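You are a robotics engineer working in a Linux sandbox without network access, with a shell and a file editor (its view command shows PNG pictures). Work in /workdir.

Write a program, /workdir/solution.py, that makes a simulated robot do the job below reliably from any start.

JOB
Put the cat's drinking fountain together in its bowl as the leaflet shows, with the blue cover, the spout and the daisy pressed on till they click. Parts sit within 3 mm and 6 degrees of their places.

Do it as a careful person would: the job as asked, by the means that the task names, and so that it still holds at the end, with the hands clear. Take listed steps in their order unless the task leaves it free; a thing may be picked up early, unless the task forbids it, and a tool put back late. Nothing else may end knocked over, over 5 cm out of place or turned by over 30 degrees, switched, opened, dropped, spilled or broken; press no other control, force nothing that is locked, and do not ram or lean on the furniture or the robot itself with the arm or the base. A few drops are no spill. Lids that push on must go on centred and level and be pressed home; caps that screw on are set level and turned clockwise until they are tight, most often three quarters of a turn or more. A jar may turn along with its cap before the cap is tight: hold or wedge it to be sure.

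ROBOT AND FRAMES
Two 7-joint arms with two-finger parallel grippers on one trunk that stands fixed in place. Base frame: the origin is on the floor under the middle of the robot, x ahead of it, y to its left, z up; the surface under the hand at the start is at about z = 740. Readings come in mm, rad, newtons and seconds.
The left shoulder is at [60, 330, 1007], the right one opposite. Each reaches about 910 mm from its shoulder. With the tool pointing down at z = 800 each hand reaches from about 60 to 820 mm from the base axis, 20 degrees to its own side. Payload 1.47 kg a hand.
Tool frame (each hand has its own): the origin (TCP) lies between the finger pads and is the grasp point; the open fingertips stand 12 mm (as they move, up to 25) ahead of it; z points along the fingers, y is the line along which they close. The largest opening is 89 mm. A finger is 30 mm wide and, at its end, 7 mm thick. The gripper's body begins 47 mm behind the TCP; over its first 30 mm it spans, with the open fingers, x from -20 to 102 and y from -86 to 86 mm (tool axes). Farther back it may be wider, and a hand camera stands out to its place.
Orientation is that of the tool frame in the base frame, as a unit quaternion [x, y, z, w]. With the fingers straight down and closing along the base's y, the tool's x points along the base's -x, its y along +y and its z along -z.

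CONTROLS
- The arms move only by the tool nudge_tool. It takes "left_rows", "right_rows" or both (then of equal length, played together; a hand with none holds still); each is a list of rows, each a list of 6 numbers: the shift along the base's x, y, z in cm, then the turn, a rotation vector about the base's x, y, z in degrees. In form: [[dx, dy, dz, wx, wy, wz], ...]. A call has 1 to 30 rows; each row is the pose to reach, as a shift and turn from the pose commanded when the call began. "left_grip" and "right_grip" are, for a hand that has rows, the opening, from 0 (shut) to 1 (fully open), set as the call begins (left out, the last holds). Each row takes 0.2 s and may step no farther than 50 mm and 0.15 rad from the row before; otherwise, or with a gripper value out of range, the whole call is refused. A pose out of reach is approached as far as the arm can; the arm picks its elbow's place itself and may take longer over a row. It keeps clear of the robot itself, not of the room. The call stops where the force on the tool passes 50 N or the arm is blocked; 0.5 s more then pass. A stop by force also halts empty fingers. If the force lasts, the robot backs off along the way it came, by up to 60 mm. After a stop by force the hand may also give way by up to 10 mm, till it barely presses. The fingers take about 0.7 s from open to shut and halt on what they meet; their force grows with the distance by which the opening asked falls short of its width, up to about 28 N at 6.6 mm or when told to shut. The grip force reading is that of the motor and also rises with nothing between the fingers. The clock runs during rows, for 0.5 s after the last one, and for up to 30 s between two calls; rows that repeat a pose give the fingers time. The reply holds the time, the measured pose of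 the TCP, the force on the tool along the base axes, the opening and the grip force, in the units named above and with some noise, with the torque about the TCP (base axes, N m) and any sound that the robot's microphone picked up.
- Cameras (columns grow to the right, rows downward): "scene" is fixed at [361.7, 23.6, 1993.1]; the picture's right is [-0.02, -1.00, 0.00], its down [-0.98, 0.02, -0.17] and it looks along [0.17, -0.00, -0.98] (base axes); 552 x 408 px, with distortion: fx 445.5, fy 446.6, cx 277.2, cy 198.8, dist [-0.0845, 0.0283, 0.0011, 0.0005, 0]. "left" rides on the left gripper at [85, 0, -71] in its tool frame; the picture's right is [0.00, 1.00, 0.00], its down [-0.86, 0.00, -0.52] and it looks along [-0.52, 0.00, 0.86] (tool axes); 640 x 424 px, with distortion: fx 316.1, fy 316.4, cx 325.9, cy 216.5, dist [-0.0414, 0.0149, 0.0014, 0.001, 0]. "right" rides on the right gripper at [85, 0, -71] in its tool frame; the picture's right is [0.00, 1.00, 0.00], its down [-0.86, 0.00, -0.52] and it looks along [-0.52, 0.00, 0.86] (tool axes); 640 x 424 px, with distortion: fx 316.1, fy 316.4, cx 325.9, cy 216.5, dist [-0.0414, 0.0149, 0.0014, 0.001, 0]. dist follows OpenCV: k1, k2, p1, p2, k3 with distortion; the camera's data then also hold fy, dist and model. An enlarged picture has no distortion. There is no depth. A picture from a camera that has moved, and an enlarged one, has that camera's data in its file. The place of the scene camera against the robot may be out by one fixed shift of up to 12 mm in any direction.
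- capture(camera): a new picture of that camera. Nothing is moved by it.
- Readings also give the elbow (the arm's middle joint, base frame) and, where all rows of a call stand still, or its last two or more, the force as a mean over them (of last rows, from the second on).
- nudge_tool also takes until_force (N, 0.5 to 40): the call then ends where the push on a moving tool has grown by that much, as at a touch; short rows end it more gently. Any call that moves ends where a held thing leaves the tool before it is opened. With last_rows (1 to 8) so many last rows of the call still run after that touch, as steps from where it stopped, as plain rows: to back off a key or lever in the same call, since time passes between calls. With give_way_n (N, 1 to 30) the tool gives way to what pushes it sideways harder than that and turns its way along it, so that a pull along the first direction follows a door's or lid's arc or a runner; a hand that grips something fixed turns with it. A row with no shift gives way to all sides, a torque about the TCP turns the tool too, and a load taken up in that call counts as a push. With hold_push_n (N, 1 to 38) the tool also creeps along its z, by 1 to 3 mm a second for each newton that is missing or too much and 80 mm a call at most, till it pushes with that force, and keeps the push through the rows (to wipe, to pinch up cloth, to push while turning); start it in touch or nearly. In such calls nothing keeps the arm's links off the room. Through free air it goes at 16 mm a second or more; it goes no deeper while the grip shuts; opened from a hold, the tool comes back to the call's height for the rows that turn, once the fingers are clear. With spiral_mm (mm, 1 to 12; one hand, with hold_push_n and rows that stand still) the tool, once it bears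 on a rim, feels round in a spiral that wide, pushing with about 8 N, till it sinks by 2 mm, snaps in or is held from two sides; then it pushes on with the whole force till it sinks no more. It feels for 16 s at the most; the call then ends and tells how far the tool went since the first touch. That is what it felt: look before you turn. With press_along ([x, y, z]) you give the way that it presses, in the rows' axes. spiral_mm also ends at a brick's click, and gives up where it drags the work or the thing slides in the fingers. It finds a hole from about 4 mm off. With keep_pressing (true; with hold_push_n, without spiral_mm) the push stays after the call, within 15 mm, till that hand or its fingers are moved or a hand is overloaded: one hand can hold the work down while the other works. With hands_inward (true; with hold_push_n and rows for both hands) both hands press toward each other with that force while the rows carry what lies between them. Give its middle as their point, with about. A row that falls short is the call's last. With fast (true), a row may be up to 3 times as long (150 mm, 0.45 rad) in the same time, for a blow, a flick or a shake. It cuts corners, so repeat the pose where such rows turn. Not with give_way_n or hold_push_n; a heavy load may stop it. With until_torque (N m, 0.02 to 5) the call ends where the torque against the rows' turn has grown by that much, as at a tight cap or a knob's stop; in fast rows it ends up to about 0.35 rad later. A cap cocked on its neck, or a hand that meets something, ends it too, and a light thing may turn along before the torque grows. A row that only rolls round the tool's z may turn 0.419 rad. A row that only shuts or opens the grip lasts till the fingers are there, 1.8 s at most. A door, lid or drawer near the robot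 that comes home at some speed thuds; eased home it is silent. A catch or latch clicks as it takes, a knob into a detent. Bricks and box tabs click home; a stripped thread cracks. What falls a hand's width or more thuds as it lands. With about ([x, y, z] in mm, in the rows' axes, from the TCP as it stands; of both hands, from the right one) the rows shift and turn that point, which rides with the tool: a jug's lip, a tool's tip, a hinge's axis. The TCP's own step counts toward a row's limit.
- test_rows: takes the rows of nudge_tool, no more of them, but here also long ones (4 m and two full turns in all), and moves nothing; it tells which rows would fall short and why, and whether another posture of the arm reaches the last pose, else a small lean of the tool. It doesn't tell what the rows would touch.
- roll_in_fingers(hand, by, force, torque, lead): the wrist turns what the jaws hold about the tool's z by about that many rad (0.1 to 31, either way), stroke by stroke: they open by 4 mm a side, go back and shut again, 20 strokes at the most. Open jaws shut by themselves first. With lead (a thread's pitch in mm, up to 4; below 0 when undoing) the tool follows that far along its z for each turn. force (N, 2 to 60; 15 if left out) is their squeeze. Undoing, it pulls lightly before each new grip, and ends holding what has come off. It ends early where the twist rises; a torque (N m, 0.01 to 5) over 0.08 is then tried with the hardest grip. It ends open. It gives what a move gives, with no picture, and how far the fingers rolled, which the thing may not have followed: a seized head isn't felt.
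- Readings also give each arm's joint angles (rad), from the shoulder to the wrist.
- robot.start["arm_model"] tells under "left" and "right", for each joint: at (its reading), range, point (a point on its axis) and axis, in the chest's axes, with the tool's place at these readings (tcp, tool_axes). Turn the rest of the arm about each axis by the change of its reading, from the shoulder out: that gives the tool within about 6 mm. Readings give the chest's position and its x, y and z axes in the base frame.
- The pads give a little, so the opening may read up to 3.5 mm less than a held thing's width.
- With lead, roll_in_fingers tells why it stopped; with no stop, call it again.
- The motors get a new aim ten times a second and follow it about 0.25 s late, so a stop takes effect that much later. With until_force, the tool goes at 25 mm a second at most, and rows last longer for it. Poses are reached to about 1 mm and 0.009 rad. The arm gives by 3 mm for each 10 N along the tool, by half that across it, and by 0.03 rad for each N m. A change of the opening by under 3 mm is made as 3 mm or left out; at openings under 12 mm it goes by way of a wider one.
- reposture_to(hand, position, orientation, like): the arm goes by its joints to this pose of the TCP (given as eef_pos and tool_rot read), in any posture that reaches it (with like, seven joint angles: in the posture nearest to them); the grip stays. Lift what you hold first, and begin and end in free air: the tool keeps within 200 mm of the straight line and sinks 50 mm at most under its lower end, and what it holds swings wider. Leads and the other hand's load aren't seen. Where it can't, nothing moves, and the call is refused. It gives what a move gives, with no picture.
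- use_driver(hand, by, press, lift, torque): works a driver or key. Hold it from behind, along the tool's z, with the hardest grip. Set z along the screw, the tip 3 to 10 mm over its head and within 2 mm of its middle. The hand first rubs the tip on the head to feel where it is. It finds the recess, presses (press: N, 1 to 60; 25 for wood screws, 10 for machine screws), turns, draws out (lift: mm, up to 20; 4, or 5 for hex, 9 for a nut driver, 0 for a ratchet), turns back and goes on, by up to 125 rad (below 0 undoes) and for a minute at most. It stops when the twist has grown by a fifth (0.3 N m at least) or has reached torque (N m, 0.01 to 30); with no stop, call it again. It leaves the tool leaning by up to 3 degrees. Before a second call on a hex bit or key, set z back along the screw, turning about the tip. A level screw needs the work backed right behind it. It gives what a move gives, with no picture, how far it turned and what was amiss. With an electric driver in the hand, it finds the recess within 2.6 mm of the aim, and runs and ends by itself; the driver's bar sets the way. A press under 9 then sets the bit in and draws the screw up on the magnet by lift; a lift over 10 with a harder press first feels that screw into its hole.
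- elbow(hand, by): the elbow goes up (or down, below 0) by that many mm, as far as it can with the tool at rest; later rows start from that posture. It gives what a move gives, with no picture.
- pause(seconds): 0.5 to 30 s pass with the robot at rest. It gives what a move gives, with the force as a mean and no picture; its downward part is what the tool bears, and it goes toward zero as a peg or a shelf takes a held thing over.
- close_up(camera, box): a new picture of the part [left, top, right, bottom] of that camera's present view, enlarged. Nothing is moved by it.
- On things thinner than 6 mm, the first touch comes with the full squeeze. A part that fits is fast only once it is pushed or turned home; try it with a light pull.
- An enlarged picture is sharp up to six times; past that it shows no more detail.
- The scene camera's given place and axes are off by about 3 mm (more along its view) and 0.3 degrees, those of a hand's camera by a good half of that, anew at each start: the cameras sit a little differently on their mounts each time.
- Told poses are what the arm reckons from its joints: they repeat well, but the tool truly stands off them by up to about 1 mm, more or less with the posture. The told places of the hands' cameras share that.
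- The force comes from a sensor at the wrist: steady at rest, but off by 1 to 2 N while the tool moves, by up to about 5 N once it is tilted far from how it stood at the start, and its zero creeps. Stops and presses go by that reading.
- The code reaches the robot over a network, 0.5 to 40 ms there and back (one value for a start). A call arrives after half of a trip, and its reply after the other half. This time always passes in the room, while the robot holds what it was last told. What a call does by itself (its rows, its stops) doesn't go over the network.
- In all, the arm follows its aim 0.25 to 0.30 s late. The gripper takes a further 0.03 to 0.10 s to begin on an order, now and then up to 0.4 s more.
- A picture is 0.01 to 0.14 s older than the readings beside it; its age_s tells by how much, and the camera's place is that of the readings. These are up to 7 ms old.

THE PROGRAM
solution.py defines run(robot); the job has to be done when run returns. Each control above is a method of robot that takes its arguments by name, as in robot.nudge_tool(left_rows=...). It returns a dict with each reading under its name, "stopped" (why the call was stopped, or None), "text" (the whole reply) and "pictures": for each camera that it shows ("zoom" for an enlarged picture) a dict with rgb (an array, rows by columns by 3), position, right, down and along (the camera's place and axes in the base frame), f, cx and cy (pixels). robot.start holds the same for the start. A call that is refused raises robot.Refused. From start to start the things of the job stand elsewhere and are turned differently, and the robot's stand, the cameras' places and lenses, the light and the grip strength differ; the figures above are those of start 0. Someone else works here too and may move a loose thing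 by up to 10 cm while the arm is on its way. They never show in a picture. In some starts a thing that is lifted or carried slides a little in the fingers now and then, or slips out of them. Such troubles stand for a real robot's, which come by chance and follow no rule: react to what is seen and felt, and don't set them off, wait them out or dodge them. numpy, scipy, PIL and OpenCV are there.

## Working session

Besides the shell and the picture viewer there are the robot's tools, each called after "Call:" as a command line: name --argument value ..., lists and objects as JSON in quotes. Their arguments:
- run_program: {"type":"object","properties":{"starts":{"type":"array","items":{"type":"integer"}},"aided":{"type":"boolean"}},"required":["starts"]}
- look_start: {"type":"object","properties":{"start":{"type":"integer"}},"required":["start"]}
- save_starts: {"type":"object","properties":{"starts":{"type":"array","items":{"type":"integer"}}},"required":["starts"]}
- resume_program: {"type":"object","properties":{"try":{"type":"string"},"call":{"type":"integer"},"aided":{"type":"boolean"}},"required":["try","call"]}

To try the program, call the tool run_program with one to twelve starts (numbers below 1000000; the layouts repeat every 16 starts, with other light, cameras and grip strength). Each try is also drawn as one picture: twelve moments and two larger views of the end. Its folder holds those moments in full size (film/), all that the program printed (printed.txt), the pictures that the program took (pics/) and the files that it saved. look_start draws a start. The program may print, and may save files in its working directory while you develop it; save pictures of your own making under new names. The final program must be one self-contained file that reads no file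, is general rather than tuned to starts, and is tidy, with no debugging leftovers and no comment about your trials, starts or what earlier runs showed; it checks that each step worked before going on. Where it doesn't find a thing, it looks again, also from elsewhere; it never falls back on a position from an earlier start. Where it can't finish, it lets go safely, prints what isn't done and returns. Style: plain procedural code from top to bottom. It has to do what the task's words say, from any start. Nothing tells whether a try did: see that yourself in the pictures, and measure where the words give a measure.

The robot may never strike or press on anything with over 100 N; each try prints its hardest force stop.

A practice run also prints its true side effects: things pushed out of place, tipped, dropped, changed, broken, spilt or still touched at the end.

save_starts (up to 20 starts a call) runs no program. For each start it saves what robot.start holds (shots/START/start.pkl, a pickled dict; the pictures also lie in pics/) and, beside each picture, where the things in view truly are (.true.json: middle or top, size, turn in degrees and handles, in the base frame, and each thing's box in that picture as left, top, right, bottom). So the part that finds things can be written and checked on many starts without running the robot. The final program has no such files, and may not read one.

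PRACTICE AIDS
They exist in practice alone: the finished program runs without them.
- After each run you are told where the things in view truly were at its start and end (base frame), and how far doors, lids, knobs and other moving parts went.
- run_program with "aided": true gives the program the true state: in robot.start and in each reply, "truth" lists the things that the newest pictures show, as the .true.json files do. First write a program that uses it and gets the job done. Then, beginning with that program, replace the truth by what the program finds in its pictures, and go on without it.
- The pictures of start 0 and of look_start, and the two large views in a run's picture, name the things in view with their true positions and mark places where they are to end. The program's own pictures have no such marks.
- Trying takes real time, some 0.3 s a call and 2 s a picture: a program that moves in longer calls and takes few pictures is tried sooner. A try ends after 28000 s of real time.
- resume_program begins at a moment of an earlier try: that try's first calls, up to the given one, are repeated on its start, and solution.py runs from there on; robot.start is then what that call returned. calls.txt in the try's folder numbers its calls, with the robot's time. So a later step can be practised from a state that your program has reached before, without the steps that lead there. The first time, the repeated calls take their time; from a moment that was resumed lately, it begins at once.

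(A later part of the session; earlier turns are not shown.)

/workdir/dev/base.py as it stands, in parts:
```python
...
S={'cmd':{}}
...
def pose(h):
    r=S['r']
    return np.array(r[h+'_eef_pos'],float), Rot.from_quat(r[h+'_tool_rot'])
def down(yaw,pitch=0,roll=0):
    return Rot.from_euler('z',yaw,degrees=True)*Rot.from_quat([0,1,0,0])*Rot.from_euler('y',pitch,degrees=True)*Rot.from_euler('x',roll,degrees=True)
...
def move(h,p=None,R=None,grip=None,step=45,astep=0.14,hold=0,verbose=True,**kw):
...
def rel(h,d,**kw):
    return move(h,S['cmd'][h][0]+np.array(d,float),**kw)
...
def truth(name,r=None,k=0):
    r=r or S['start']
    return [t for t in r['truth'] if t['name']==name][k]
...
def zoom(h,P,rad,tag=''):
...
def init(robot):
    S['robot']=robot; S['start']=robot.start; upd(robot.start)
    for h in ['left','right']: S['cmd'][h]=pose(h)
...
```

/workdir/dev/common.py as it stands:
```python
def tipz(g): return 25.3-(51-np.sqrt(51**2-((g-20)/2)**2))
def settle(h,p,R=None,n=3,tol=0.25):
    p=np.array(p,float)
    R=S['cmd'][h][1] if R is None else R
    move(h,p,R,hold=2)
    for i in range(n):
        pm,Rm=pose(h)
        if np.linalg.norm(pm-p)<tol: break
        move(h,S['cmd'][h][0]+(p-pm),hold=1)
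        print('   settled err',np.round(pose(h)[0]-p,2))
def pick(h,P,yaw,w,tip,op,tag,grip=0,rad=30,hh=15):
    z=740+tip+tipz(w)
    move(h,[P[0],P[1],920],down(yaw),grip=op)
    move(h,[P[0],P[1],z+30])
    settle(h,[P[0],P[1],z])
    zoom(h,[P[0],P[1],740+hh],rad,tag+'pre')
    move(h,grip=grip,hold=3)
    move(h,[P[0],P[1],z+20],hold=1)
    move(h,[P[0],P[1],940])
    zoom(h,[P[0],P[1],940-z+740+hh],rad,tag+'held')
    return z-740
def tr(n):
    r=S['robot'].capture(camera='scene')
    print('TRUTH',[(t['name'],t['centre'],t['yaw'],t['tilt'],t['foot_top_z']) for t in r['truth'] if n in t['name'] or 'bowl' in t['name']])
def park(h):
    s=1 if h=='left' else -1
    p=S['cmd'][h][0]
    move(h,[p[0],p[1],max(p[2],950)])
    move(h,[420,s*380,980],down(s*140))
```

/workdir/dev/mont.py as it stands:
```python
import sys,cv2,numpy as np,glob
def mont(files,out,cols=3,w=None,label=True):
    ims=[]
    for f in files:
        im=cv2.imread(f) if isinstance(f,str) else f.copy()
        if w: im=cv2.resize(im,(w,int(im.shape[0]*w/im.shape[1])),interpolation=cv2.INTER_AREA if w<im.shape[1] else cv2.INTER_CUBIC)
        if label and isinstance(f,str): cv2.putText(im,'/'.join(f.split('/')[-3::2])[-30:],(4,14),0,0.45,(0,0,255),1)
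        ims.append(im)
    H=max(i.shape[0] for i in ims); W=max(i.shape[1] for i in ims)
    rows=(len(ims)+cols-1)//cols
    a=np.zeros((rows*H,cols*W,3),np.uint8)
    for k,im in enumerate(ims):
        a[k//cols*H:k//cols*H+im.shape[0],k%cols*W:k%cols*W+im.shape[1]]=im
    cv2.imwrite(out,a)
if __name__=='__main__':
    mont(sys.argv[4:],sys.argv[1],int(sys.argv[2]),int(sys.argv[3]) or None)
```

```bash
cd /workdir; sed -e 's/stopped in row.*/STOP/' -e 's/ stop=None//' runs/007_start4/printed.txt | cut -c1-200 | head -150; python3 dev/mont.py pics/m1.png 5 384 runs/007_start4/z*.png
```

```text
repo [ 400  400 1000] t=2.3 l p=[399.8, 400.2, 999.9] F=[0.1, -0.1, 0.2] M=[0.02, 0.01, 0.0] gap=88.7 gf=0.1 [] [-0.25, -0.44, 0.037, 2.37, 0.021, 1.211, -1.271]
repo [ 400 -400 1000] t=4.5 r p=[399.7, -400.3, 999.9] F=[0.1, 0.4, 0.0] M=[-0.06, 0.03, 0.01] gap=88.7 gf=0.1 [] [0.14, -0.461, -0.295, 2.367, -0.136, 1.222, -1.124]
move [734. 254. 920.] err [-0.6 -0.1 -1.6] [-0.   -0.    0.06] t=7.0 l p=[733.4, 253.9, 918.4] F=[0.0, -0.1, -0.2] M=[0.0, 0.0, 0.0] gap=66.0 gf=0.1 []
move [734. 254. 807.] err [1.  0.1 1.5] [ 0.   -0.11  0.06] t=9.0 l p=[735.0, 254.1, 808.5] F=[0.1, -0.1, 0.0] M=[0.02, 0.04, 0.0] gap=66.0 gf=0.0 []
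move [734. 254. 777.] err [0.1 0.1 0.2] [ 0.   -0.11  0.06] t=10.9 l p=[734.1, 254.1, 777.2] F=[0.0, 0.1, 0.0] M=[-0.01, 0.02, 0.01] gap=66.0 gf=0.1 []
move [734. 254. 777.] err [0.1 0.1 0.4] [ 0.   -0.11  0.06] t=12.5 l p=[734.1, 254.1, 777.4] F=[0.1, 0.2, 0.1] M=[-0.03, 0.0, 0.01] gap=49.9 gf=27.3 []
move [734. 254. 797.] err [0.1 0.  0.8] [ 0.   -0.23  0.06] t=13.5 l p=[734.1, 254.0, 797.8] F=[-0.1, -0.1, -0.4] M=[0.01, 0.0, 0.0] gap=49.9 gf=27.5 []
move [734. 254. 940.] err [-0.2  0.2  0.3] [ 0.   -0.11  0.06] t=15.0 l p=[733.8, 254.2, 940.3] F=[0.1, 0.1, -0.5] M=[0.0, 0.02, 0.0] gap=49.9 gf=27.8 []
move [630. 100. 940.] err [-0.7  0.3 -0.2] [-0.   -0.11  0.23] t=16.7 l p=[629.3, 100.3, 939.8] F=[-0.3, -0.2, -0.5] M=[0.02, -0.02, -0.01] gap=49.9 gf=27.8 []
move [630. 100. 811.] err [ 0.3 -0.4  0.3] [-0.   -0.11  0.23] t=18.7 l p=[630.3, 99.6, 811.3] F=[0.1, 0.1, -0.5] M=[-0.01, 0.01, 0.0] gap=49.9 gf=27.7 []
move [630. 100. 801.] err [-0.6  0.  -0.8] [-0.   -0.11  0.23] t=20.7 l p=[629.4, 100.0, 800.2] F=[-0.2, 0.0, -1.2] M=[0.01, -0.02, 0.01] gap=49.9 gf=27.8 []
move [630.6 100.  801.9] err [0.4 0.1 0.2] [-0.   -0.23  0.23] t=21.6 l p=[631.0, 100.1, 802.1] F=[0.0, 0.0, -0.5] M=[0.0, 0.01, 0.0] gap=49.9 gf=28.0 []
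   settled err [1.   0.1  1.06]
move [629.6  99.9 800.8] err [-0.2  0.1  0.5] [-0.   -0.23  0.23] t=22.6 l p=[629.4, 100.0, 801.3] F=[0.1, -0.1, -0.5] M=[0.01, 0.02, -0.01] gap=49.9 gf=27.5 []
   settled err [-0.6   0.    0.26]
move [630.2  99.9 800.6] err [ 0.  -0.7  0. ] [-0.   -0.11  0.23] t=23.6 l p=[630.2, 99.2, 800.6] F=[-0.1, 0.0, -0.6] M=[0.02, -0.01, 0.0] gap=49.9 gf=27.7 []
   settled err [ 0.2  -0.8  -0.44]
move [630. 100. 773.] err [ 0.6  0.  12.5] [-0.   -0.11  0.23] t=25.7 l p=[630.6, 100.0, 785.5] F=[0.0, 0.1, -0.3] M=[-0.01, -0.01, 0.0] gap=49.9 gf=28.1 stop=STOP
BOTTOM at 748.4557695721842
move [630.6 100.  785.5] err [0.  0.  0.1] [ 0.   -0.11  0.  ] t=27.3 l p=[630.6, 100.0, 785.6] F=[0.0, -0.1, 0.2] M=[0.01, 0.0, 0.0] gap=60.1 gf=0.0 []
move [630.6 100.  825.5] err [-0.2 -0.3 -0.3] [ 0.   -0.11  0.  ] t=28.4 l p=[630.4, 99.7, 825.2] F=[-0.1, -0.2, 0.1] M=[0.02, 0.0, 0.0] gap=60.1 gf=0.0 []
move [630. 100. 940.] err [-1.1 -0.1 -1.1] [0. 0. 0.] t=29.6 l p=[628.9, 99.9, 938.9] F=[0.1, -0.1, -0.6] M=[0.02, 0.02, -0.01] gap=60.1 gf=0.0 []
TRUTH [('cordless pump motor', [630.0, 100.0, 764.0], 90.0, 0, [748.0, 781.0]), ('fountain bowl', [630.0, 100.0, 785.0], -90.0, 0, [740.0, 830.0])]
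move [409. 125. 920.] err [-0.2 -0.1  0. ] [ 0.05 -0.1  -0.05] t=33.5 l p=[408.8, 124.9, 920.0] F=[0.0, -0.1, 0.2] M=[0.01, 0.01, 0.01] gap=36.0 gf=0.0 []
move [409.  125.  812.8] err [-0.7 -0.2 -0.8] [ 0.1   0.05 -0.05] t=34.6 l p=[408.3, 124.8, 812.0] F=[0.1, -0.1, -0.1] M=[0.02, 0.02, 0.0] gap=36.0 gf=0.2 []
move [409.  125.  782.8] err [-0.2 -0.4 -0.3] [ 0.05 -0.1  -0.05] t=35.8 l p=[408.8, 124.6, 782.5] F=[0.1, -0.1, 0.1] M=[0.01, 0.02, 0.01] gap=36.0 gf=0.2 []
move [409.2 125.4 783.1] err [ 0.3  0.2 -0.6] [ 0.05 -0.1  -0.05] t=36.7 l p=[409.5, 125.6, 782.5] F=[0.0, 0.0, 0.2] M=[-0.01, 0.01, 0.0] gap=36.0 gf=0.1 []
   settled err [ 0.5   0.6  -0.29]
move [408.7 124.8 783.4] err [ 0.2 -0.1  0.1] [ 0.05 -0.1  -0.05] t=37.7 l p=[408.9, 124.7, 783.5] F=[-0.1, 0.0, 0.2] M=[0.0, -0.02, 0.01] gap=36.0 gf=0.0 []
   settled err [-0.1  -0.3   0.71]
move [408.8 125.1 782.7] err [ 0.  -0.3 -0.4] [ 0.05 -0.1  -0.05] t=38.6 l p=[408.8, 124.8, 782.3] F=[-0.1, 0.0, 0.1] M=[0.01, 0.0, 0.0] gap=36.0 gf=0.1 []
   settled err [-0.2  -0.2  -0.49]
move [408.8 125.1 782.7] err [ 0.  -0.3 -0.3] [ 0.05 -0.1  -0.05] t=40.2 l p=[408.8, 124.8, 782.4] F=[0.0, 0.1, 0.3] M=[0.0, 0.0, 0.0] gap=18.3 gf=27.5 []
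move [409.  125.  802.8] err [-0.4 -0.1 -0.6] [ 0.05 -0.1  -0.05] t=41.2 l p=[408.6, 124.9, 802.2] F=[0.2, -0.1, 0.1] M=[0.01, 0.03, 0.0] gap=18.3 gf=27.8 []
move [409. 125. 940.] err [-0.6  0.6  0. ] [ 0.05 -0.1  -0.05] t=42.5 l p=[408.4, 125.6, 940.0] F=[-0.1, -0.1, 0.0] M=[0.03, -0.01, 0.01] gap=18.3 gf=27.8 []
move [630. 100. 940.] err [-0.5  0.  -0.7] [ 0.11 -0.   -0.23] t=46.5 l p=[629.5, 100.0, 939.3] F=[-0.2, -0.3, -0.3] M=[0.03, -0.04, 0.01] gap=18.3 gf=28.3 []
move [630.  100.  830.8] err [-0.4 -0.2 -0.6] [-0.11  0.   -0.34] t=47.7 l p=[629.6, 99.8, 830.2] F=[0.0, 0.0, -0.3] M=[0.01, 0.01, -0.01] gap=18.3 gf=27.8 []
move [630.  100.  820.8] err [-0.4 -0.1 -0.1] [-0.11  0.   -0.23] t=48.9 l p=[629.6, 99.9, 820.7] F=[0.0, 0.0, 0.0] M=[0.01, 0.02, 0.0] gap=18.3 gf=28.1 []
move [630.4 100.1 820.9] err [-0.8 -0.2 -0.1] [-0.11  0.   -0.23] t=49.9 l p=[629.6, 99.9, 820.8] F=[0.2, -0.1, 0.0] M=[0.01, 0.04, 0.01] gap=18.3 gf=28.0 []
   settled err [-0.4  -0.1   0.01]
move [630.8 100.2 820.9] err [-0.4  0.6 -0.2] [-0.11  0.   -0.23] t=50.8 l p=[630.4, 100.8, 820.7] F=[0.0, -0.1, 0.1] M=[0.02, 0.03, 0.01] gap=18.3 gf=27.6 []
   settled err [ 0.4   0.8  -0.09]
move [630.4  99.4 821. ] err [-0.1  0.  -0.2] [-0.11  0.   -0.23] t=51.8 l p=[630.3, 99.4, 820.8] F=[0.1, -0.2, 0.1] M=[0.04, 0.02, -0.01] gap=18.3 gf=27.7 []
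   settled err [ 0.3  -0.6   0.01]
move [630.  100.  792.8] err [ 0.4 -0.7 13.4] [-0.11  0.   -0.23] t=53.8 l p=[630.4, 99.3, 806.2] F=[0.0, 0.1, 0.7] M=[0.02, 0.02, 0.02] gap=18.3 gf=28.1 stop=STOP
BOTTOM at 763.4098048640722
move [630.4  99.3 806.2] err [0. 0. 0.] [0. 0. 0.] t=55.3 l p=[630.4, 99.3, 806.2] F=[0.2, 0.0, 0.3] M=[0.01, 0.03, 0.01] gap=27.9 gf=0.2 []
move [630.4  99.3 846.2] err [-0.4  0.1  0.5] [-0.   -0.11  0.  ] t=56.3 l p=[630.0, 99.4, 846.7] F=[0.1, -0.1, 0.1] M=[0.03, 0.01, 0.01] gap=27.9 gf=0.1 []
move [630. 100. 940.] err [-1.1  0.7 -0.7] [ 0.    0.11 -0.  ] t=57.5 l p=[628.9, 100.7, 939.3] F=[0.1, -0.2, -0.3] M=[0.03, 0.03, 0.01] gap=27.9 gf=0.0 []
TRUTH [('pump rotor', [630.0, 101.0, 775.0], -3.0, 0, [762.0, 788.0]), ('rotor cover', [470.0, 121.0, 753.0], -130.0, 0, [740.0, 767.0]), ('fountain bowl', [630.0, 100.0, 785.0], -90.0, 0, [740.0, 830
move [470. 121. 920.] err [-0.1  0.5  0. ] [-0.2  -0.36 -0.24] t=62.5 l p=[469.9, 121.5, 920.0] F=[0.1, -0.1, 0.0] M=[0.03, 0.03, 0.0] gap=45.9 gf=0.0 []
move [470.  121.  801.1] err [-0.1 -0.1  0.2] [-0.21 -0.25 -0.24] t=63.6 l p=[469.9, 120.9, 801.3] F=[0.1, -0.1, 0.2] M=[0.01, 0.01, 0.0] gap=45.9 gf=0.1 []
move [470.  121.  771.1] err [-0.5  0.4  0. ] [-0.21 -0.25 -0.24] t=64.8 l p=[469.5, 121.4, 771.1] F=[-0.2, -0.3, 0.0] M=[0.04, -0.02, 0.0] gap=45.9 gf=0.0 []
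move [470.5 120.6 771. ] err [-0.9  0.8  0.2] [-0.2  -0.36 -0.24] t=65.7 l p=[469.6, 121.4, 771.2] F=[-0.1, -0.3, 0.0] M=[0.04, -0.01, -0.01] gap=45.9 gf=0.1 []
   settled err [-0.4   0.4   0.15]
move [470.9 120.2 770.9] err [-0.6  0.2  0.2] [-0.2  -0.36 -0.24] t=66.7 l p=[470.3, 120.4, 771.1] F=[-0.1, -0.1, 0.0] M=[0.01, -0.01, 0.0] gap=45.9 gf=0.0 []
   settled err [ 0.3  -0.6   0.05]
move [470.6 120.8 770.8] err [-0.4 -0.4  0.4] [-0.2  -0.36 -0.24] t=67.6 l p=[470.2, 120.4, 771.2] F=[-0.1, -0.1, 0.0] M=[0.02, 0.0, 0.0] gap=45.9 gf=0.1 []
   settled err [ 0.2  -0.6   0.15]
move [470.6 120.8 770.8] err [-0.4 -0.3  0.5] [-0.2  -0.36 -0.24] t=69.6 l p=[470.2, 120.5, 771.3] F=[-0.1, -0.3, 0.0] M=[0.04, -0.02, 0.0] gap=29.4 gf=28.1 []
move [470.  121.  791.1] err [-0.5  0.7  0.5] [-0.2  -0.36 -0.24] t=70.6 l p=[469.5, 121.7, 791.6] F=[0.2, -0.3, 0.1] M=[0.06, 0.03, 0.01] gap=29.4 gf=27.8 []
move [470. 121. 940.] err [-0.9  0.8 -0.1] [-0.21 -0.25 -0.24] t=72.0 l p=[469.1, 121.8, 939.9] F=[0.2, 0.0, -0.1] M=[0.02, 0.04, 0.0] gap=29.4 gf=27.6 []
move [630. 100. 940.] err [-0.3 -0.2  0.2] [0.23 0.23 0.  ] t=76.9 l p=[629.7, 99.8, 940.2] F=[0.2, -0.1, 0.1] M=[0.01, 0.05, 0.0] gap=29.4 gf=28.0 []
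move [630.  100.  835.1] err [-0.2  0.8 -0.3] [ 0.23  0.23 -0.11] t=78.3 l p=[629.8, 100.8, 834.8] F=[0.1, -0.1, -0.1] M=[0.01, 0.03, 0.0] gap=29.4 gf=28.4 []
move [630.  100.  825.1] err [-0.7  0.3  0.6] [ 0.23  0.23 -0.11] t=79.4 l p=[629.3, 100.3, 825.7] F=[0.1, -0.1, 0.2] M=[0.0, 0.02, 0.0] gap=29.4 gf=27.6 []
move [630.7  99.7 824.4] err [-0.2  0.6  0.2] [ 0.23  0.23 -0.11] t=80.4 l p=[630.5, 100.3, 824.6] F=[0.0, -0.1, 0.0] M=[0.01, 0.01, -0.01] gap=29.4 gf=27.9 []
   settled err [ 0.5   0.3  -0.45]
move [630.2  99.4 824.9] err [-0.4  0.1  0.7] [ 0.23  0.23 -0.23] t=81.4 l p=[629.8, 99.5, 825.6] F=[0.0, -0.2, 0.0] M=[0.04, 0.01, 0.0] gap=29.4 gf=27.6 []
   settled err [-0.2  -0.5   0.55]
move [630.4  99.9 824.3] err [0.2 0.2 0.2] [ 0.23  0.23 -0.11] t=82.3 l p=[630.6, 100.1, 824.5] F=[-0.2, -0.3, 0.0] M=[0.05, -0.02, 0.01] gap=29.4 gf=27.7 []
   settled err [ 0.6   0.1  -0.55]
move [630.  100.  797.1] err [ 0.3  0.7 13.6] [ 0.23  0.23 -0.11] t=84.3 l p=[630.3, 100.7, 810.7] F=[0.0, -0.1, 0.3] M=[0.01, 0.01, 0.0] gap=29.4 gf=27.4 stop=STOP
BOTTOM at 779.645689838202
move [630.3 100.7 809.5] err [ 0.  -0.1  1.1] [0. 0. 0.] t=85.3 l p=[630.3, 100.6, 810.6] F=[-0.4, -0.2, 2.4] M=[0.04, 0.02, 0.0] gap=29.4 gf=27.6 []
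move [630.3 100.7 808.3] err [ 0.  -0.1  2.3] [0. 0. 0.] t=86.2 l p=[630.3, 100.6, 810.6] F=[-1.0, 0.2, 4.1] M=[0.04, 0.05, 0.0] gap=29.4 gf=27.9 []
move [630.3 100.7 807.1] err [ 0.1 -0.2  3.4] [0. 0. 0.] t=87.2 l p=[630.4, 100.5, 810.5] F=[-1.9, 0.7, 5.5] M=[0.03, 0.07, 0.01] gap=29.4 gf=28.0 []
move [630.3 100.7 805.9] err [ 0.3 -0.4  4.6] [0. 0. 0.] t=88.2 l p=[630.6, 100.3, 810.5] F=[-3.6, 1.3, 8.7] M=[0.07, 0.1, 0.01] gap=29.4 gf=27.7 []
move [630.3 100.7 804.7] err [ 0.3 -0.5  5.7] [0. 0. 0.] t=89.1 l p=[630.6, 100.2, 810.4] F=[-4.6, 1.8, 10.4] M=[0.08, 0.14, 0.01] gap=29.4 gf=27.3 []
move [630.3 100.7 803.5] err [ 0.2 -0.4  6.9] [-0.   -0.11 -0.11] t=90.1 l p=[630.5, 100.3, 810.4] F=[-4.0, 1.2, 11.3] M=[0.07, 0.11, 0.01] gap=29.4 gf=27.5 []
move [630.3 100.7 802.3] err [ 0.3 -0.4  8.1] [-0.   -0.23 -0.12] t=91.0 l p=[630.6, 100.3, 810.4] F=[-4.6, 1.5, 12.7] M=[0.08, 0.13, 0.01] gap=29.4 gf=27.9 []
move [630.6 100.3 809.2] err [ 0.  -0.1  1.2] [0. 0. 0.] t=92.0 l p=[630.6, 100.2, 810.4] F=[-5.4, 1.9, 14.4] M=[0.08, 0.15, 0.01] gap=29.4 gf=28.0 []
move [630.6 100.3 808. ] err [-0.1 -0.3  2.4] [0. 0. 0.] t=92.9 l p=[630.5, 100.0, 810.4] F=[-6.3, 2.3, 15.9] M=[0.09, 0.17, 0.01] gap=29.4 gf=27.5 []
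move [630.6 100.3 806.8] err [ 0.1 -0.4  3.3] [-0.   -0.11 -0.  ] t=93.9 l p=[630.7, 99.9, 810.1] F=[-7.6, 2.9, 18.5] M=[0.1, 0.18, 0.0] gap=29.4 gf=28.2 []
BOTTOM at 779.045689838202
move [630.7  99.9 810.1] err [0.  0.  0.1] [0. 0. 0.] t=94.8 l p=[630.7, 99.9, 810.2] F=[-5.3, 1.8, 13.1] M=[0.06, 0.07, 0.01] gap=29.4 gf=27.0 []
move [630.7  99.9 810.1] err [-0.5  0.2  0.6] [0. 0. 0.] t=97.2 l p=[630.2, 100.1, 810.7] F=[0.0, -0.2, -0.1] M=[0.03, 0.0, 0.0] gap=39.7 gf=0.0 []
move [630.7  99.9 850.1] err [-0.6  0.  -8.4] [-0.11 -0.11  0.11] t=98.2 l p=[630.1, 99.9, 841.7] F=[-0.2, -0.3, -0.2] M=[0.05, -0.03, 0.01] gap=39.7 gf=0.1 []
move [630. 100. 940.] err [-0.6  0.2 -0.5] [ 0.    0.11 -0.11] t=99.4 l p=[629.4, 100.2, 939.5] F=[-0.1, -0.2, -0.5] M=[0.03, -0.02, 0.0] gap=39.7 gf=0.0 []
TRUTH [('rotor cover', [631.0, 100.0, 793.0], 40.0, 0, [779.0, 806.0]), ('fountain bowl', [630.0, 100.0, 785.0], -90.0, 0, [740.0, 830.0])]
move [630. 100. 950.] err [-0.7  0.6  0.4] [ 0.11  0.11 -0.11] t=100.2 l p=[629.3, 100.6, 950.4] F=[0.0, -0.2, -0.2] M=[0.04, 0.01, 0.0] gap=39.7 gf=0.0 []
move [420. 380. 980.] err [-0.4  0.5  0.8] [ 0.11 -0.04  0.01] t=102.5 l p=[419.6, 380.5, 980.8] F=[-0.2, -0.2, -0.1] M=[0.05, -0.02, 0.0] gap=39.7 gf=0.0 []
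move [ 374. -136.  920.] err [-1.   0.8 -0.3] [0.   0.   0.23] t=104.7 r p=[373.0, -135.2, 919.7] F=[0.0, 0.1, 0.3] M=[-0.02, 0.03, -0.01] gap=74.1 gf=0.0 []
move [ 374.  -136.   795.6] err [0.1 0.2 1. ] [0.11 0.23 0.23] t=105.9 r p=[374.1, -135.8, 796.6] F=[0.1, 0.7, 0.3] M=[-0.09, -0.01, 0.0] gap=74.1 gf=0.0 []
move [ 374.  -136.   765.6] err [ 0.  -0.1  0.1] [0.11 0.23 0.23] t=107.0 r p=[374.0, -136.1, 765.7] F=[0.1, 0.0, 0.1] M=[-0.01, 0.02, 0.0] gap=74.1 gf=0.2 []
move [ 374.  -136.   765.6] err [ 0.  -0.1  0.4] [0.11 0.11 0.23] t=108.6 r p=[374.0, -136.1, 766.0] F=[0.0, 0.0, 1.1] M=[-0.02, 0.01, 0.01] gap=54.2 gf=1.6 []
move [ 374.  -136.   785.6] err [-0.1  0.2  0.3] [0.11 0.11 0.23] t=109.6 r p=[373.9, -135.8, 785.9] F=[-0.2, 0.0, -0.3] M=[0.0, -0.03, -0.01] gap=54.2 gf=1.1 []
move [ 374. -136.  940.] err [-0.3 -0.1  0. ] [0.   0.   0.23] t=110.9 r p=[373.7, -136.1, 940.0] F=[0.5, 0.1, -0.5] M=[-0.02, 0.07, 0.01] gap=54.2 gf=0.8 []
move [630. 100. 940.] err [-11.1  -9.6  -0.3] [ 0.   -0.23 -0.  ] t=113.5 r p=[618.9, 90.4, 939.7] F=[0.0, 0.2, 0.2] M=[-0.02, 0.0, 0.0] gap=54.2 gf=0.8 ['right hand out of reach, approached as far as
move [630.  100.  829.6] err [0.7 0.8 1.6] [ 0.11 -0.11  0.  ] t=115.5 r p=[630.7, 100.8, 831.2] F=[0.0, -0.1, 0.0] M=[0.01, -0.01, -0.01] gap=54.2 gf=1.0 []
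move [630.  100.  819.6] err [ 0.8 -0.1  0.1] [0. 0. 0.] t=117.5 r p=[630.8, 99.9, 819.7] F=[0.2, 0.2, 0.1] M=[-0.04, 0.02, 0.0] gap=54.2 gf=1.4 []
move [629.2 100.1 819.6] err [ 0.2 -0.4 -0.1] [0. 0. 0.] t=118.4 r p=[629.4, 99.7, 819.5] F=[0.3, 0.2, 0.0] M=[-0.03, 0.05, 0.0] gap=54.2 gf=1.6 []
   settled err [-0.6  -0.3  -0.13]
move [629.8 100.4 819.7] err [ 0.3 -0.1  0.2] [ 0.   -0.11  0.  ] t=119.4 r p=[630.1, 100.3, 819.9] F=[-0.1, 0.2, -0.4] M=[-0.03, 0.0, 0.0] gap=54.2 gf=1.5 []
   settled err [0.1  0.3  0.27]
move [629.7 100.1 819.4] err [ 1.  -0.4  0.1] [0. 0. 0.] t=120.3 r p=[630.7, 99.7, 819.5] F=[0.1, 0.4, -0.2] M=[-0.06, 0.02, 0.0] gap=54.2 gf=0.9 []
   settled err [ 0.7  -0.3  -0.13]
move [630.  100.  791.6] err [ 1.5  0.2 12. ] [0. 0. 0.] t=122.6 r p=[631.5, 100.2, 803.6] F=[-0.2, 0.2, 0.5] M=[0.0, -0.03, 0.0] gap=57.7 gf=14.8 stop=STOP
BOTTOM at 777.9713617352031
move [631.5 100.2 803.6] err [-1.4 -0.1  0.1] [0. 0. 0.] t=124.2 r p=[630.1, 100.1, 803.7] F=[0.1, 0.1, -0.3] M=[-0.01, 0.01, 0.0] gap=66.0 gf=0.0 []
move [631.5 100.2 843.6] err [-1.  -0.3  0.2] [0. 0. 0.] t=125.3 r p=[630.5, 99.9, 843.8] F=[0.1, 0.3, -0.4] M=[-0.05, 0.0, 0.0] gap=66.0 gf=0.0 []
move [630. 100. 940.] err [ -1.2  -0.9 -50.7] [0. 0. 0.] t=126.5 r p=[628.8, 99.1, 889.3] F=[0.2, 0.6, -0.3] M=[-0.09, 0.02, 0.0] gap=66.0 gf=0.1 ['right hand out of reach, approached as far as the ar
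TRUTH [('foam ring', [632.0, 100.0, 787.0], 86.0, 0, [778.0, 796.0]), ('fountain bowl', [630.0, 100.0, 785.0], -90.0, 0, [740.0, 830.0])]
move [568. -74. 920.] err [-1.2 -0.4 -0.9] [ 0.23  0.   -0.  ] t=128.3 r p=[566.8, -74.4, 919.1] F=[0.2, 0.4, -0.3] M=[-0.06, 0.03, 0.0] gap=36.0 gf=0.1 []
move [568.  -74.  843.3] err [ 0.  -0.4 -0.4] [-0.    0.11 -0.11] t=129.4 r p=[568.0, -74.4, 842.9] F=[0.3, -0.1, 0.1] M=[0.02, 0.05, 0.0] gap=36.0 gf=0.1 []
move [568.  -74.  813.3] err [-0.7  0.2 -1.2] [-0.    0.11 -0.11] t=130.5 r p=[567.3, -73.8, 812.1] F=[0.2, 0.2, 0.0] M=[-0.04, 0.03, 0.0] gap=36.0 gf=0.1 []
move [568.7 -74.2 814.4] err [-0.4 -0.2 -1. ] [ 0.   -0.   -0.11] t=131.5 r p=[568.3, -74.4, 813.4] F=[0.2, 0.2, -0.1] M=[-0.03, 0.03, 0.0] gap=36.0 gf=0.1 []
   settled err [ 0.3  -0.4   0.14]
move [568.4 -73.8 814.3] err [-0.2 -0.6 -1.1] [-0.    0.11 -0.11] t=132.4 r p=[568.2, -74.4, 813.2] F=[0.2, 0.2, -0.1] M=[-0.01, 0.03, 0.0] gap=36.0 gf=0.0 []
   settled err [ 0.2  -0.4  -0.06]
move [568.2 -73.4 814.3] err [-0.2  0.5  0.1] [ 0.   -0.   -0.11] t=133.4 r p=[568.0, -72.9, 814.4] F=[0.0, 0.4, -0.3] M=[-0.05, 0.0, -0.01] gap=36.0 gf=0.0 []
   settled err [0.   1.1  1.14]
move [568.2 -73.4 814.3] err [-0.2  0.5 -0. ] [ 0.   -0.   -0.11] t=135.2 r p=[568.0, -72.9, 814.3] F=[0.0, 0.6, -0.2] M=[-0.08, 0.0, -0.01] gap=16.1 gf=28.4 []
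move [568.  -74.  833.3] err [-0.4 -0.4 -0.2] [ 0.   -0.   -0.11] t=136.2 r p=[567.6, -74.4, 833.1] F=[0.3, 0.1, -0.6] M=[-0.02, 0.04, -0.01] gap=16.1 gf=28.7 []
move [568. -74. 940.] err [-0.6 -0.1 -1.3] [-0.    0.23 -0.11] t=137.3 r p=[567.4, -74.1, 938.7] F=[0.1, 0.6, -0.4] M=[-0.09, 0.02, 0.0] gap=16.1 gf=27.9 []
move [630. 100. 940.] err [ -6.4 -16.4  -1.1] [-0.    0.11 -0.  ] t=139.0 r p=[623.6, 83.6, 938.9] F=[0.2, 0.3, -0.2] M=[-0.05, 0.03, 0.0] gap=16.1 gf=27.8 ['right hand out of reach, approached as far
move [630.  100.  892.3] err [-1.6 -1.3  0.6] [ 0.34 -0.34 -0.  ] t=140.4 r p=[628.4, 98.7, 892.9] F=[-0.3, 0.2, -0.2] M=[-0.04, -0.05, -0.01] gap=16.1 gf=27.7 []
move [630.  100.  882.3] err [-1.  -0.5  0.3] [ 0.23 -0.11 -0.  ] t=141.7 r p=[629.0, 99.5, 882.6] F=[0.2, 0.4, -0.4] M=[-0.06, 0.04, 0.0] gap=16.1 gf=27.8 []
move [631.  100.5 881.9] err [-1.3 -1.4  0.1] [ 0.11 -0.11 -0.  ] t=142.8 r p=[629.7, 99.1, 882.0] F=[0.0, 0.1, 0.0] M=[-0.02, -0.01, -0.01] gap=16.1 gf=28.2 []
   settled err [-0.3  -0.9  -0.26]
move [631.3 101.4 882.2] err [-1.6 -2.2 -0.1] [ 0.11 -0.11 -0.  ] t=143.6 r p=[629.7, 99.2, 882.1] F=[0.0, 0.2, 0.1] M=[-0.02, -0.01, -0.01] gap=16.1 gf=27.6 ['right hand out of reach, approached as f
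   settled err [-0.3  -0.8  -0.16]
move [631.6 102.2 882.3] err [-1.9 -3.  -0.2] [ 0.11 -0.11 -0.  ] t=144.5 r p=[629.7, 99.2, 882.1] F=[0.0, 0.1, 0.0] M=[-0.01, 0.0, -0.01] gap=16.1 gf=27.8 []
   settled err [-0.3  -0.8  -0.16]
move [630.  100.  854.3] err [-0.8 -0.7 15.3] [ 0.34 -0.23 -0.  ] t=146.6 r p=[629.2, 99.3, 869.6] F=[0.6, 0.5, 0.6] M=[0.0, 0.07, -0.01] gap=16.1 gf=28.0 stop=STOP
BOTTOM at 796.3392307750364
move [629.2  99.3 868.4] err [0.3 0.3 1.2] [-0.34  0.34  0.  ] t=147.7 r p=[629.5, 99.6, 869.6] F=[0.9, 0.8, 1.9] M=[0.0, -0.01, 0.01] gap=16.1 gf=28.6 []
move [629.2  99.3 867.2] err [0.3 0.4 2.3] [-0.34  0.23  0.  ] t=148.6 r p=[629.5, 99.7, 869.5] F=[0.0, 0.1, 4.4] M=[-0.02, 0.01, -0.01] gap=16.1 gf=27.9 []
move [629.2  99.3 866. ] err [0.3 0.2 3.4] [-0.11  0.11  0.  ] t=149.6 r p=[629.5, 99.5, 869.4] F=[0.3, 0.3, 5.7] M=[0.0, 0.08, -0.01] gap=16.1 gf=28.1 []
move [629.2  99.3 864.8] err [0.7 0.4 4.9] [-0.23  0.11  0.  ] t=150.5 r p=[629.9, 99.7, 869.7] F=[-0.2, -0.3, 6.7] M=[-0.01, 0.06, 0.0] gap=16.1 gf=28.3 []
move [629.2  99.3 863.6] err [0.9 0.4 6. ] [-0.11  0.   -0.  ] t=151.5 r p=[630.1, 99.7, 869.6] F=[-0.1, 0.0, 7.9] M=[0.02, 0.04, 0.01] gap=16.1 gf=27.9 []
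move [629.2  99.3 862.4] err [0.8 0.7 7.1] [-0.11 -0.11 -0.12] t=152.4 r p=[630.0, 100.0, 869.5] F=[0.4, -0.1, 9.1] M=[-0.04, 0.03, 0.0] gap=16.1 gf=27.6 []
move [629.2  99.3 861.2] err [1.1 0.7 8.3] [ 0.   -0.11 -0.11] t=153.4 r p=[630.3, 100.0, 869.5] F=[-0.2, -0.1, 10.0] M=[-0.01, 0.07, 0.0] gap=16.1 gf=27.6 []
move [630.3 100.  868.3] err [0.1 0.1 0.8] [-0.   -0.    0.11] t=154.4 r p=[630.4, 100.1, 869.1] F=[-0.8, -0.3, 10.8] M=[-0.03, 0.1, 0.0] gap=16.1 gf=28.2 []
move [630.3 100.  867.1] err [-0.3  0.   1.3] [0. 0. 0.] t=155.3 r p=[630.0, 100.0, 868.4] F=[-0.7, -0.2, 12.6] M=[-0.05, 0.12, 0.0] gap=16.1 gf=27.3 ['heard: snap']
BOTTOM at 795.1392307750364
move [630.  100.  868.4] err [-0.1 -0.3  0. ] [ 0.11 -0.    0.  ] t=156.3 r p=[629.9, 99.7, 868.4] F=[0.0, 0.3, 9.6] M=[0.08, 0.06, 0.0] gap=16.1 gf=28.0 []
move [630.  100.  868.4] err [-0.1 -0.4  0.3] [ 0.11 -0.    0.  ] t=158.7 r p=[629.9, 99.6, 868.7] F=[0.5, 0.1, 0.0] M=[-0.02, 0.06, 0.0] gap=29.4 gf=0.1 []
move [630.  100.  908.4] err [-2.6 -2.1 -9. ] [0.   0.11 0.  ] t=159.8 r p=[627.4, 97.9, 899.4] F=[0.0, 0.3, -0.2] M=[-0.05, 0.0, 0.0] gap=29.4 gf=0.0 []
move [630. 100. 940.] err [ -2.7  -2.1 -41. ] [0. 0. 0.] t=160.6 r p=[627.3, 97.9, 899.0] F=[0.1, 0.2, 0.1] M=[-0.03, 0.01, 0.0] gap=29.4 gf=0.1 ['right hand out of reach, approached as far as the arm
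TRUTH [('riser spout', [631.0, 99.0, 833.0], -118.0, 0, [794.0, 872.0]), ('fountain bowl', [630.0, 100.0, 785.0], -90.0, 0, [740.0, 830.0])]
```

View /workdir/pics/m1.png

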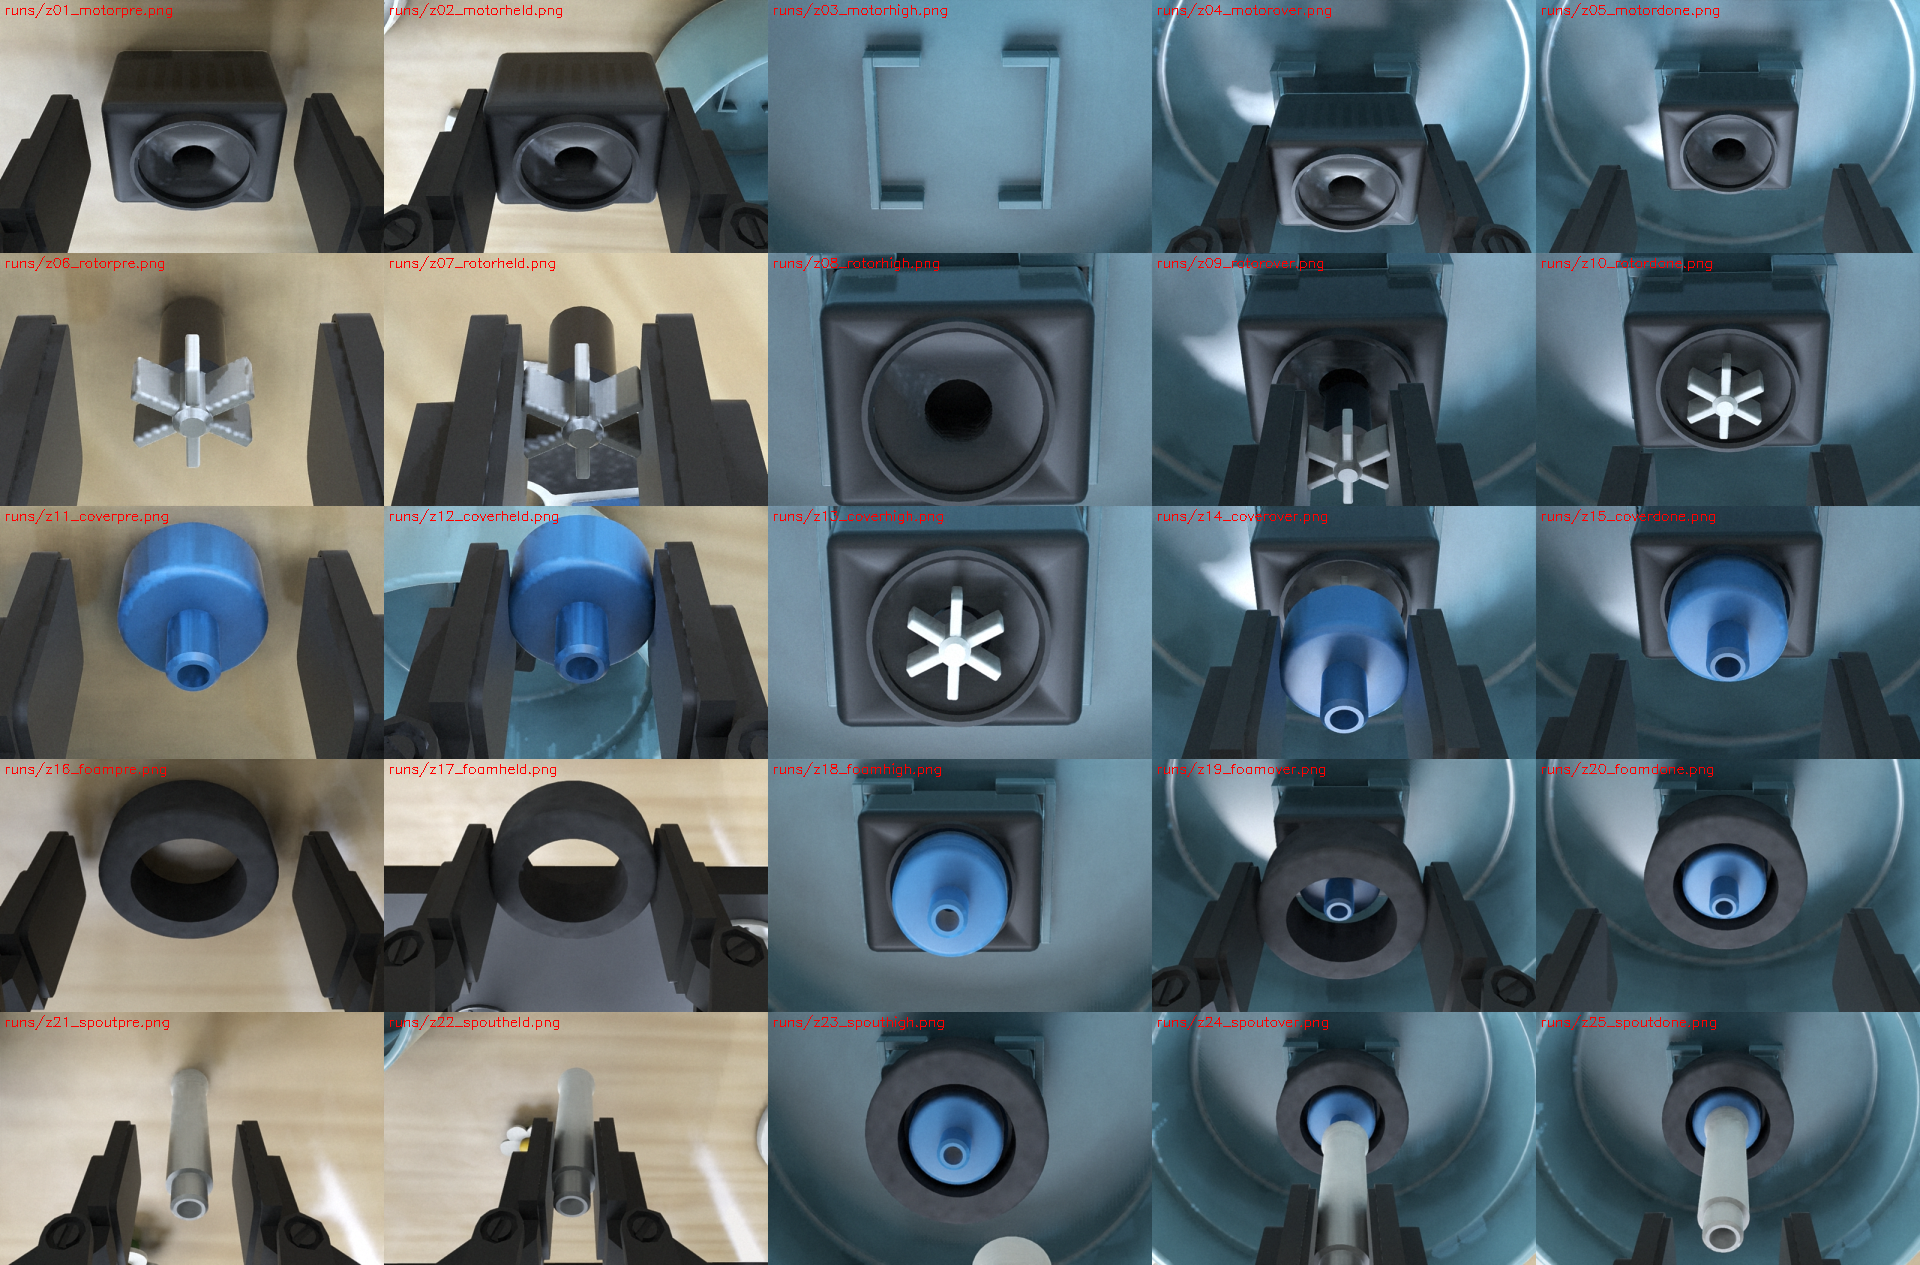

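```bash
cd /workdir; tail -3 runs/007_start4/calls.txt; cat > dev/e6.py <<'EOF'
def run(robot):
    init(robot)
    r=robot.capture(camera='scene'); S['start']=r
    c=lambda n,k=0: np.array(truth(n,k=k)['centre'],float)
    u=lambda a: np.array([np.cos(np.radians(a)),np.sin(np.radians(a)),0])
    B=np.array([630,100.,0])
    h='left'
    move(h,[631,99,930],down(180),grip=0,hold=2)
    move(h,[631,99,885],until_force=3,step=3)
    r=move(h,hold=14,hold_push_n=34); print(r['text'])
    move(h,[631,99,940],hold=1)
    tr('o')
    def put(h,yaw,off,zb,op,tag,xy,rad=90,look=None):
        look=B if look is None else look
        move(h,[xy[0],xy[1],940],down(yaw))
        zoom(h,[look[0],look[1],940-off+10],rad,tag+'high')
        move(h,[xy[0],xy[1],zb+off+50],hold=1,until_force=5)
        move(h,[xy[0],xy[1],zb+off+20],hold=1,until_force=5)
        zoom(h,[look[0],look[1],zb+15],rad,tag+'over')
        move(h,[xy[0],xy[1],zb+off-20],until_force=4,step=3)
        print('BOTTOM at',pose(h)[0][2]-off)
        move(h,grip=op,hold=3)
        rel(h,[0,0,50],hold=1)
        zoom(h,[look[0],look[1],zb+15],rad,tag+'done')
        move(h,[xy[0],xy[1],940])
        tr(tag)
    P=c('filter tray')-33*u(-28)
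    off=pick('left',P,152,3,6,20,'tray',rad=90)
    put('left',180,off,800,14,'tray',B-33*u(0))
    f=[t for t in S['start']['truth'] if t['name']=='carbon filter']
    t=[x for x in f if x['centre'][1]>0][0]
    off=pick('left',t['centre'],t['yaw'],4,12,20,'filter',rad=85)
    put('left',90,off,802,14,'filter',B+42*u(90),look=B+42*u(90))
    park('left')
    t=[x for x in f if x['centre'][1]<0][0]
    off=pick('right',t['centre'],t['yaw']-180,4,12,20,'filter',rad=85)
    put('right',-90,off,802,14,'filter',B+42*u(-90),look=B+42*u(-90))
    park('right')
EOF
cat dev/base.py dev/common.py dev/e6.py > solution.py
```

```text
144 160.6 s capture
145 161.3 s nudge_tool
146 164.7 s nudge_tool
```

Call:
resume_program --try "007_start4" --call 146 --aided true

```text
start 4: the program ran to its end; ended at 261 s after 76 calls; force stops 0; side effects: none; picture: runs/008_start4/film.png
truly, at the start (base frame, mm): cordless pump motor middle [734.0, 254.0, 756.0], turned 92.0 degrees; pump rotor middle [409.0, 125.0, 753.0], turned -124.0 degrees; foam ring middle [374.0, -136.0, 749.0], turned 86.0 degrees; filter tray middle [735.0, 455.0, 753.0], turned -118.0 degrees; carbon filter middle [520.0, 307.0, 752.0], turned 153.0 degrees; carbon filter middle [473.0, -307.0, 752.0], turned 60.0 degrees; drinking dish middle [769.0, -248.0, 748.0], turned 64.0 degrees; rotor cover middle [470.0, 121.0, 753.0], turned -130.0 degrees; riser spout middle [568.0, -74.0, 779.0], turned -117.0 degrees; plastic daisy middle [435.0, -28.0, 754.0], turned -57.0 degrees; fountain bowl middle [630.0, 100.0, 785.0], turned -90.0 degrees
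truly, at the end (base frame, mm): cordless pump motor middle [631.0, 100.0, 764.0], turned 90.0 degrees; pump rotor middle [630.0, 100.0, 775.0], turned -9.0 degrees; foam ring middle [631.0, 100.0, 787.0], turned 86.0 degrees; filter tray middle [631.0, 100.0, 813.0], turned -90.0 degrees; carbon filter middle [631.0, 143.0, 815.0], turned 90.0 degrees; carbon filter middle [631.0, 53.0, 857.0], turned 92.0 degrees; drinking dish middle [769.0, -248.0, 748.0], turned 64.0 degrees; rotor cover middle [631.0, 100.0, 792.0], turned 41.0 degrees; riser spout middle [631.0, 100.0, 832.0], turned -117.0 degrees; plastic daisy middle [435.0, -28.0, 754.0], turned -57.0 degrees; fountain bowl middle [630.0, 100.0, 785.0], turned -90.0 degrees
[629.9, 57.2, 907.5] F=[0.3, 0.0, 0.0] M=[0.02, 0.07, 0.0] gap=4.7 gf=26.0 stop=stopped in row 2 (right hand): the force on the tool changed by as much as was asked; the commanded pose now lies on the row's line, as far along as the tool got ["stopped in row 2 (right hand): the force on the tool changed by as much as was asked; the commanded pose now lies on the row's line, as far along as the tool got"]
move [630.   58.  858.7] err [ 0.2 -0.8 48.8] [0.16 0.   0.  ] t=251.9 r p=[630.2, 57.2, 907.5] F=[0.3, -0.3, 0.7] M=[0.07, 0.06, 0.01] gap=4.7 gf=26.8 stop=stopped in row 1 (right hand): the force on the tool changed by as much as was asked; the commanded pose now lies on the row's line, as far along as the tool got ["stopped in row 1 (right hand): the force on the tool changed by as much as was asked; the commanded pose now lies on the row's line, as far along as the tool got"]
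move [630.   58.  818.7] err [-0.3 -1.1 88.8] [-0.16  0.    0.  ] t=253.1 r p=[629.7, 56.9, 907.5] F=[0.7, 0.2, 0.7] M=[-0.01, 0.07, -0.01] gap=4.7 gf=25.9 stop=stopped in row 3 (right hand): the force on the tool changed by as much as was asked; the commanded pose now lies on the row's line, as far along as the tool got ["stopped in row 3 (right hand): the force on the tool changed by as much as was asked; the commanded pose now lies on the row's line, as far along as the tool got"]
BOTTOM at 870.8313589621479
move [629.7  56.9 907.5] err [0. 0. 0.] [0.16 0.   0.  ] t=254.7 r p=[629.7, 56.9, 907.5] F=[0.3, 0.4, -0.1] M=[-0.07, 0.05, 0.0] gap=13.9 gf=0.1 stop=None []
move [629.7  56.9 957.5] err [-0.3  0.7  0.2] [ 0.08 -0.08  0.  ] t=255.8 r p=[629.4, 57.6, 957.7] F=[0.3, 0.3, -0.1] M=[-0.05, 0.04, 0.0] gap=13.9 gf=0.0 stop=None []
move [630.  58. 940.] err [0.  0.2 0. ] [0.16 0.   0.  ] t=256.8 r p=[630.0, 58.2, 940.0] F=[0.3, 0.1, -0.4] M=[-0.02, 0.05, 0.0] gap=13.9 gf=0.0 stop=None []
TRUTH [('filter tray', [631.0, 100.0, 813.0], -90.0, 0, [800.0, 826.0]), ('carbon filter', [631.0, 143.0, 815.0], 90.0, 0, [803.0, 827.0]), ('carbon filter', [631.0, 53.0, 857.0], 92.0, 24, [830.0, 884.0]), ('fountain bowl', [630.0, 100.0, 785.0], -90.0, 0, [740.0, 830.0])]
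move [630.  58. 950.] err [-0.4  0.2 -1.1] [0. 0. 0.] t=257.6 r p=[629.6, 58.2, 948.9] F=[-0.1, 0.3, -0.2] M=[-0.05, -0.02, 0.0] gap=13.9 gf=0.0 stop=None []
move [ 420. -380.  980.] err [ 0.4  1.3 -0.1] [ 0.    0.   -0.01] t=261.1 r p=[420.4, -378.7, 979.9] F=[0.4, 0.2, -0.1] M=[-0.05, 0.05, 0.01] gap=13.9 gf=0.1 stop=None []
```

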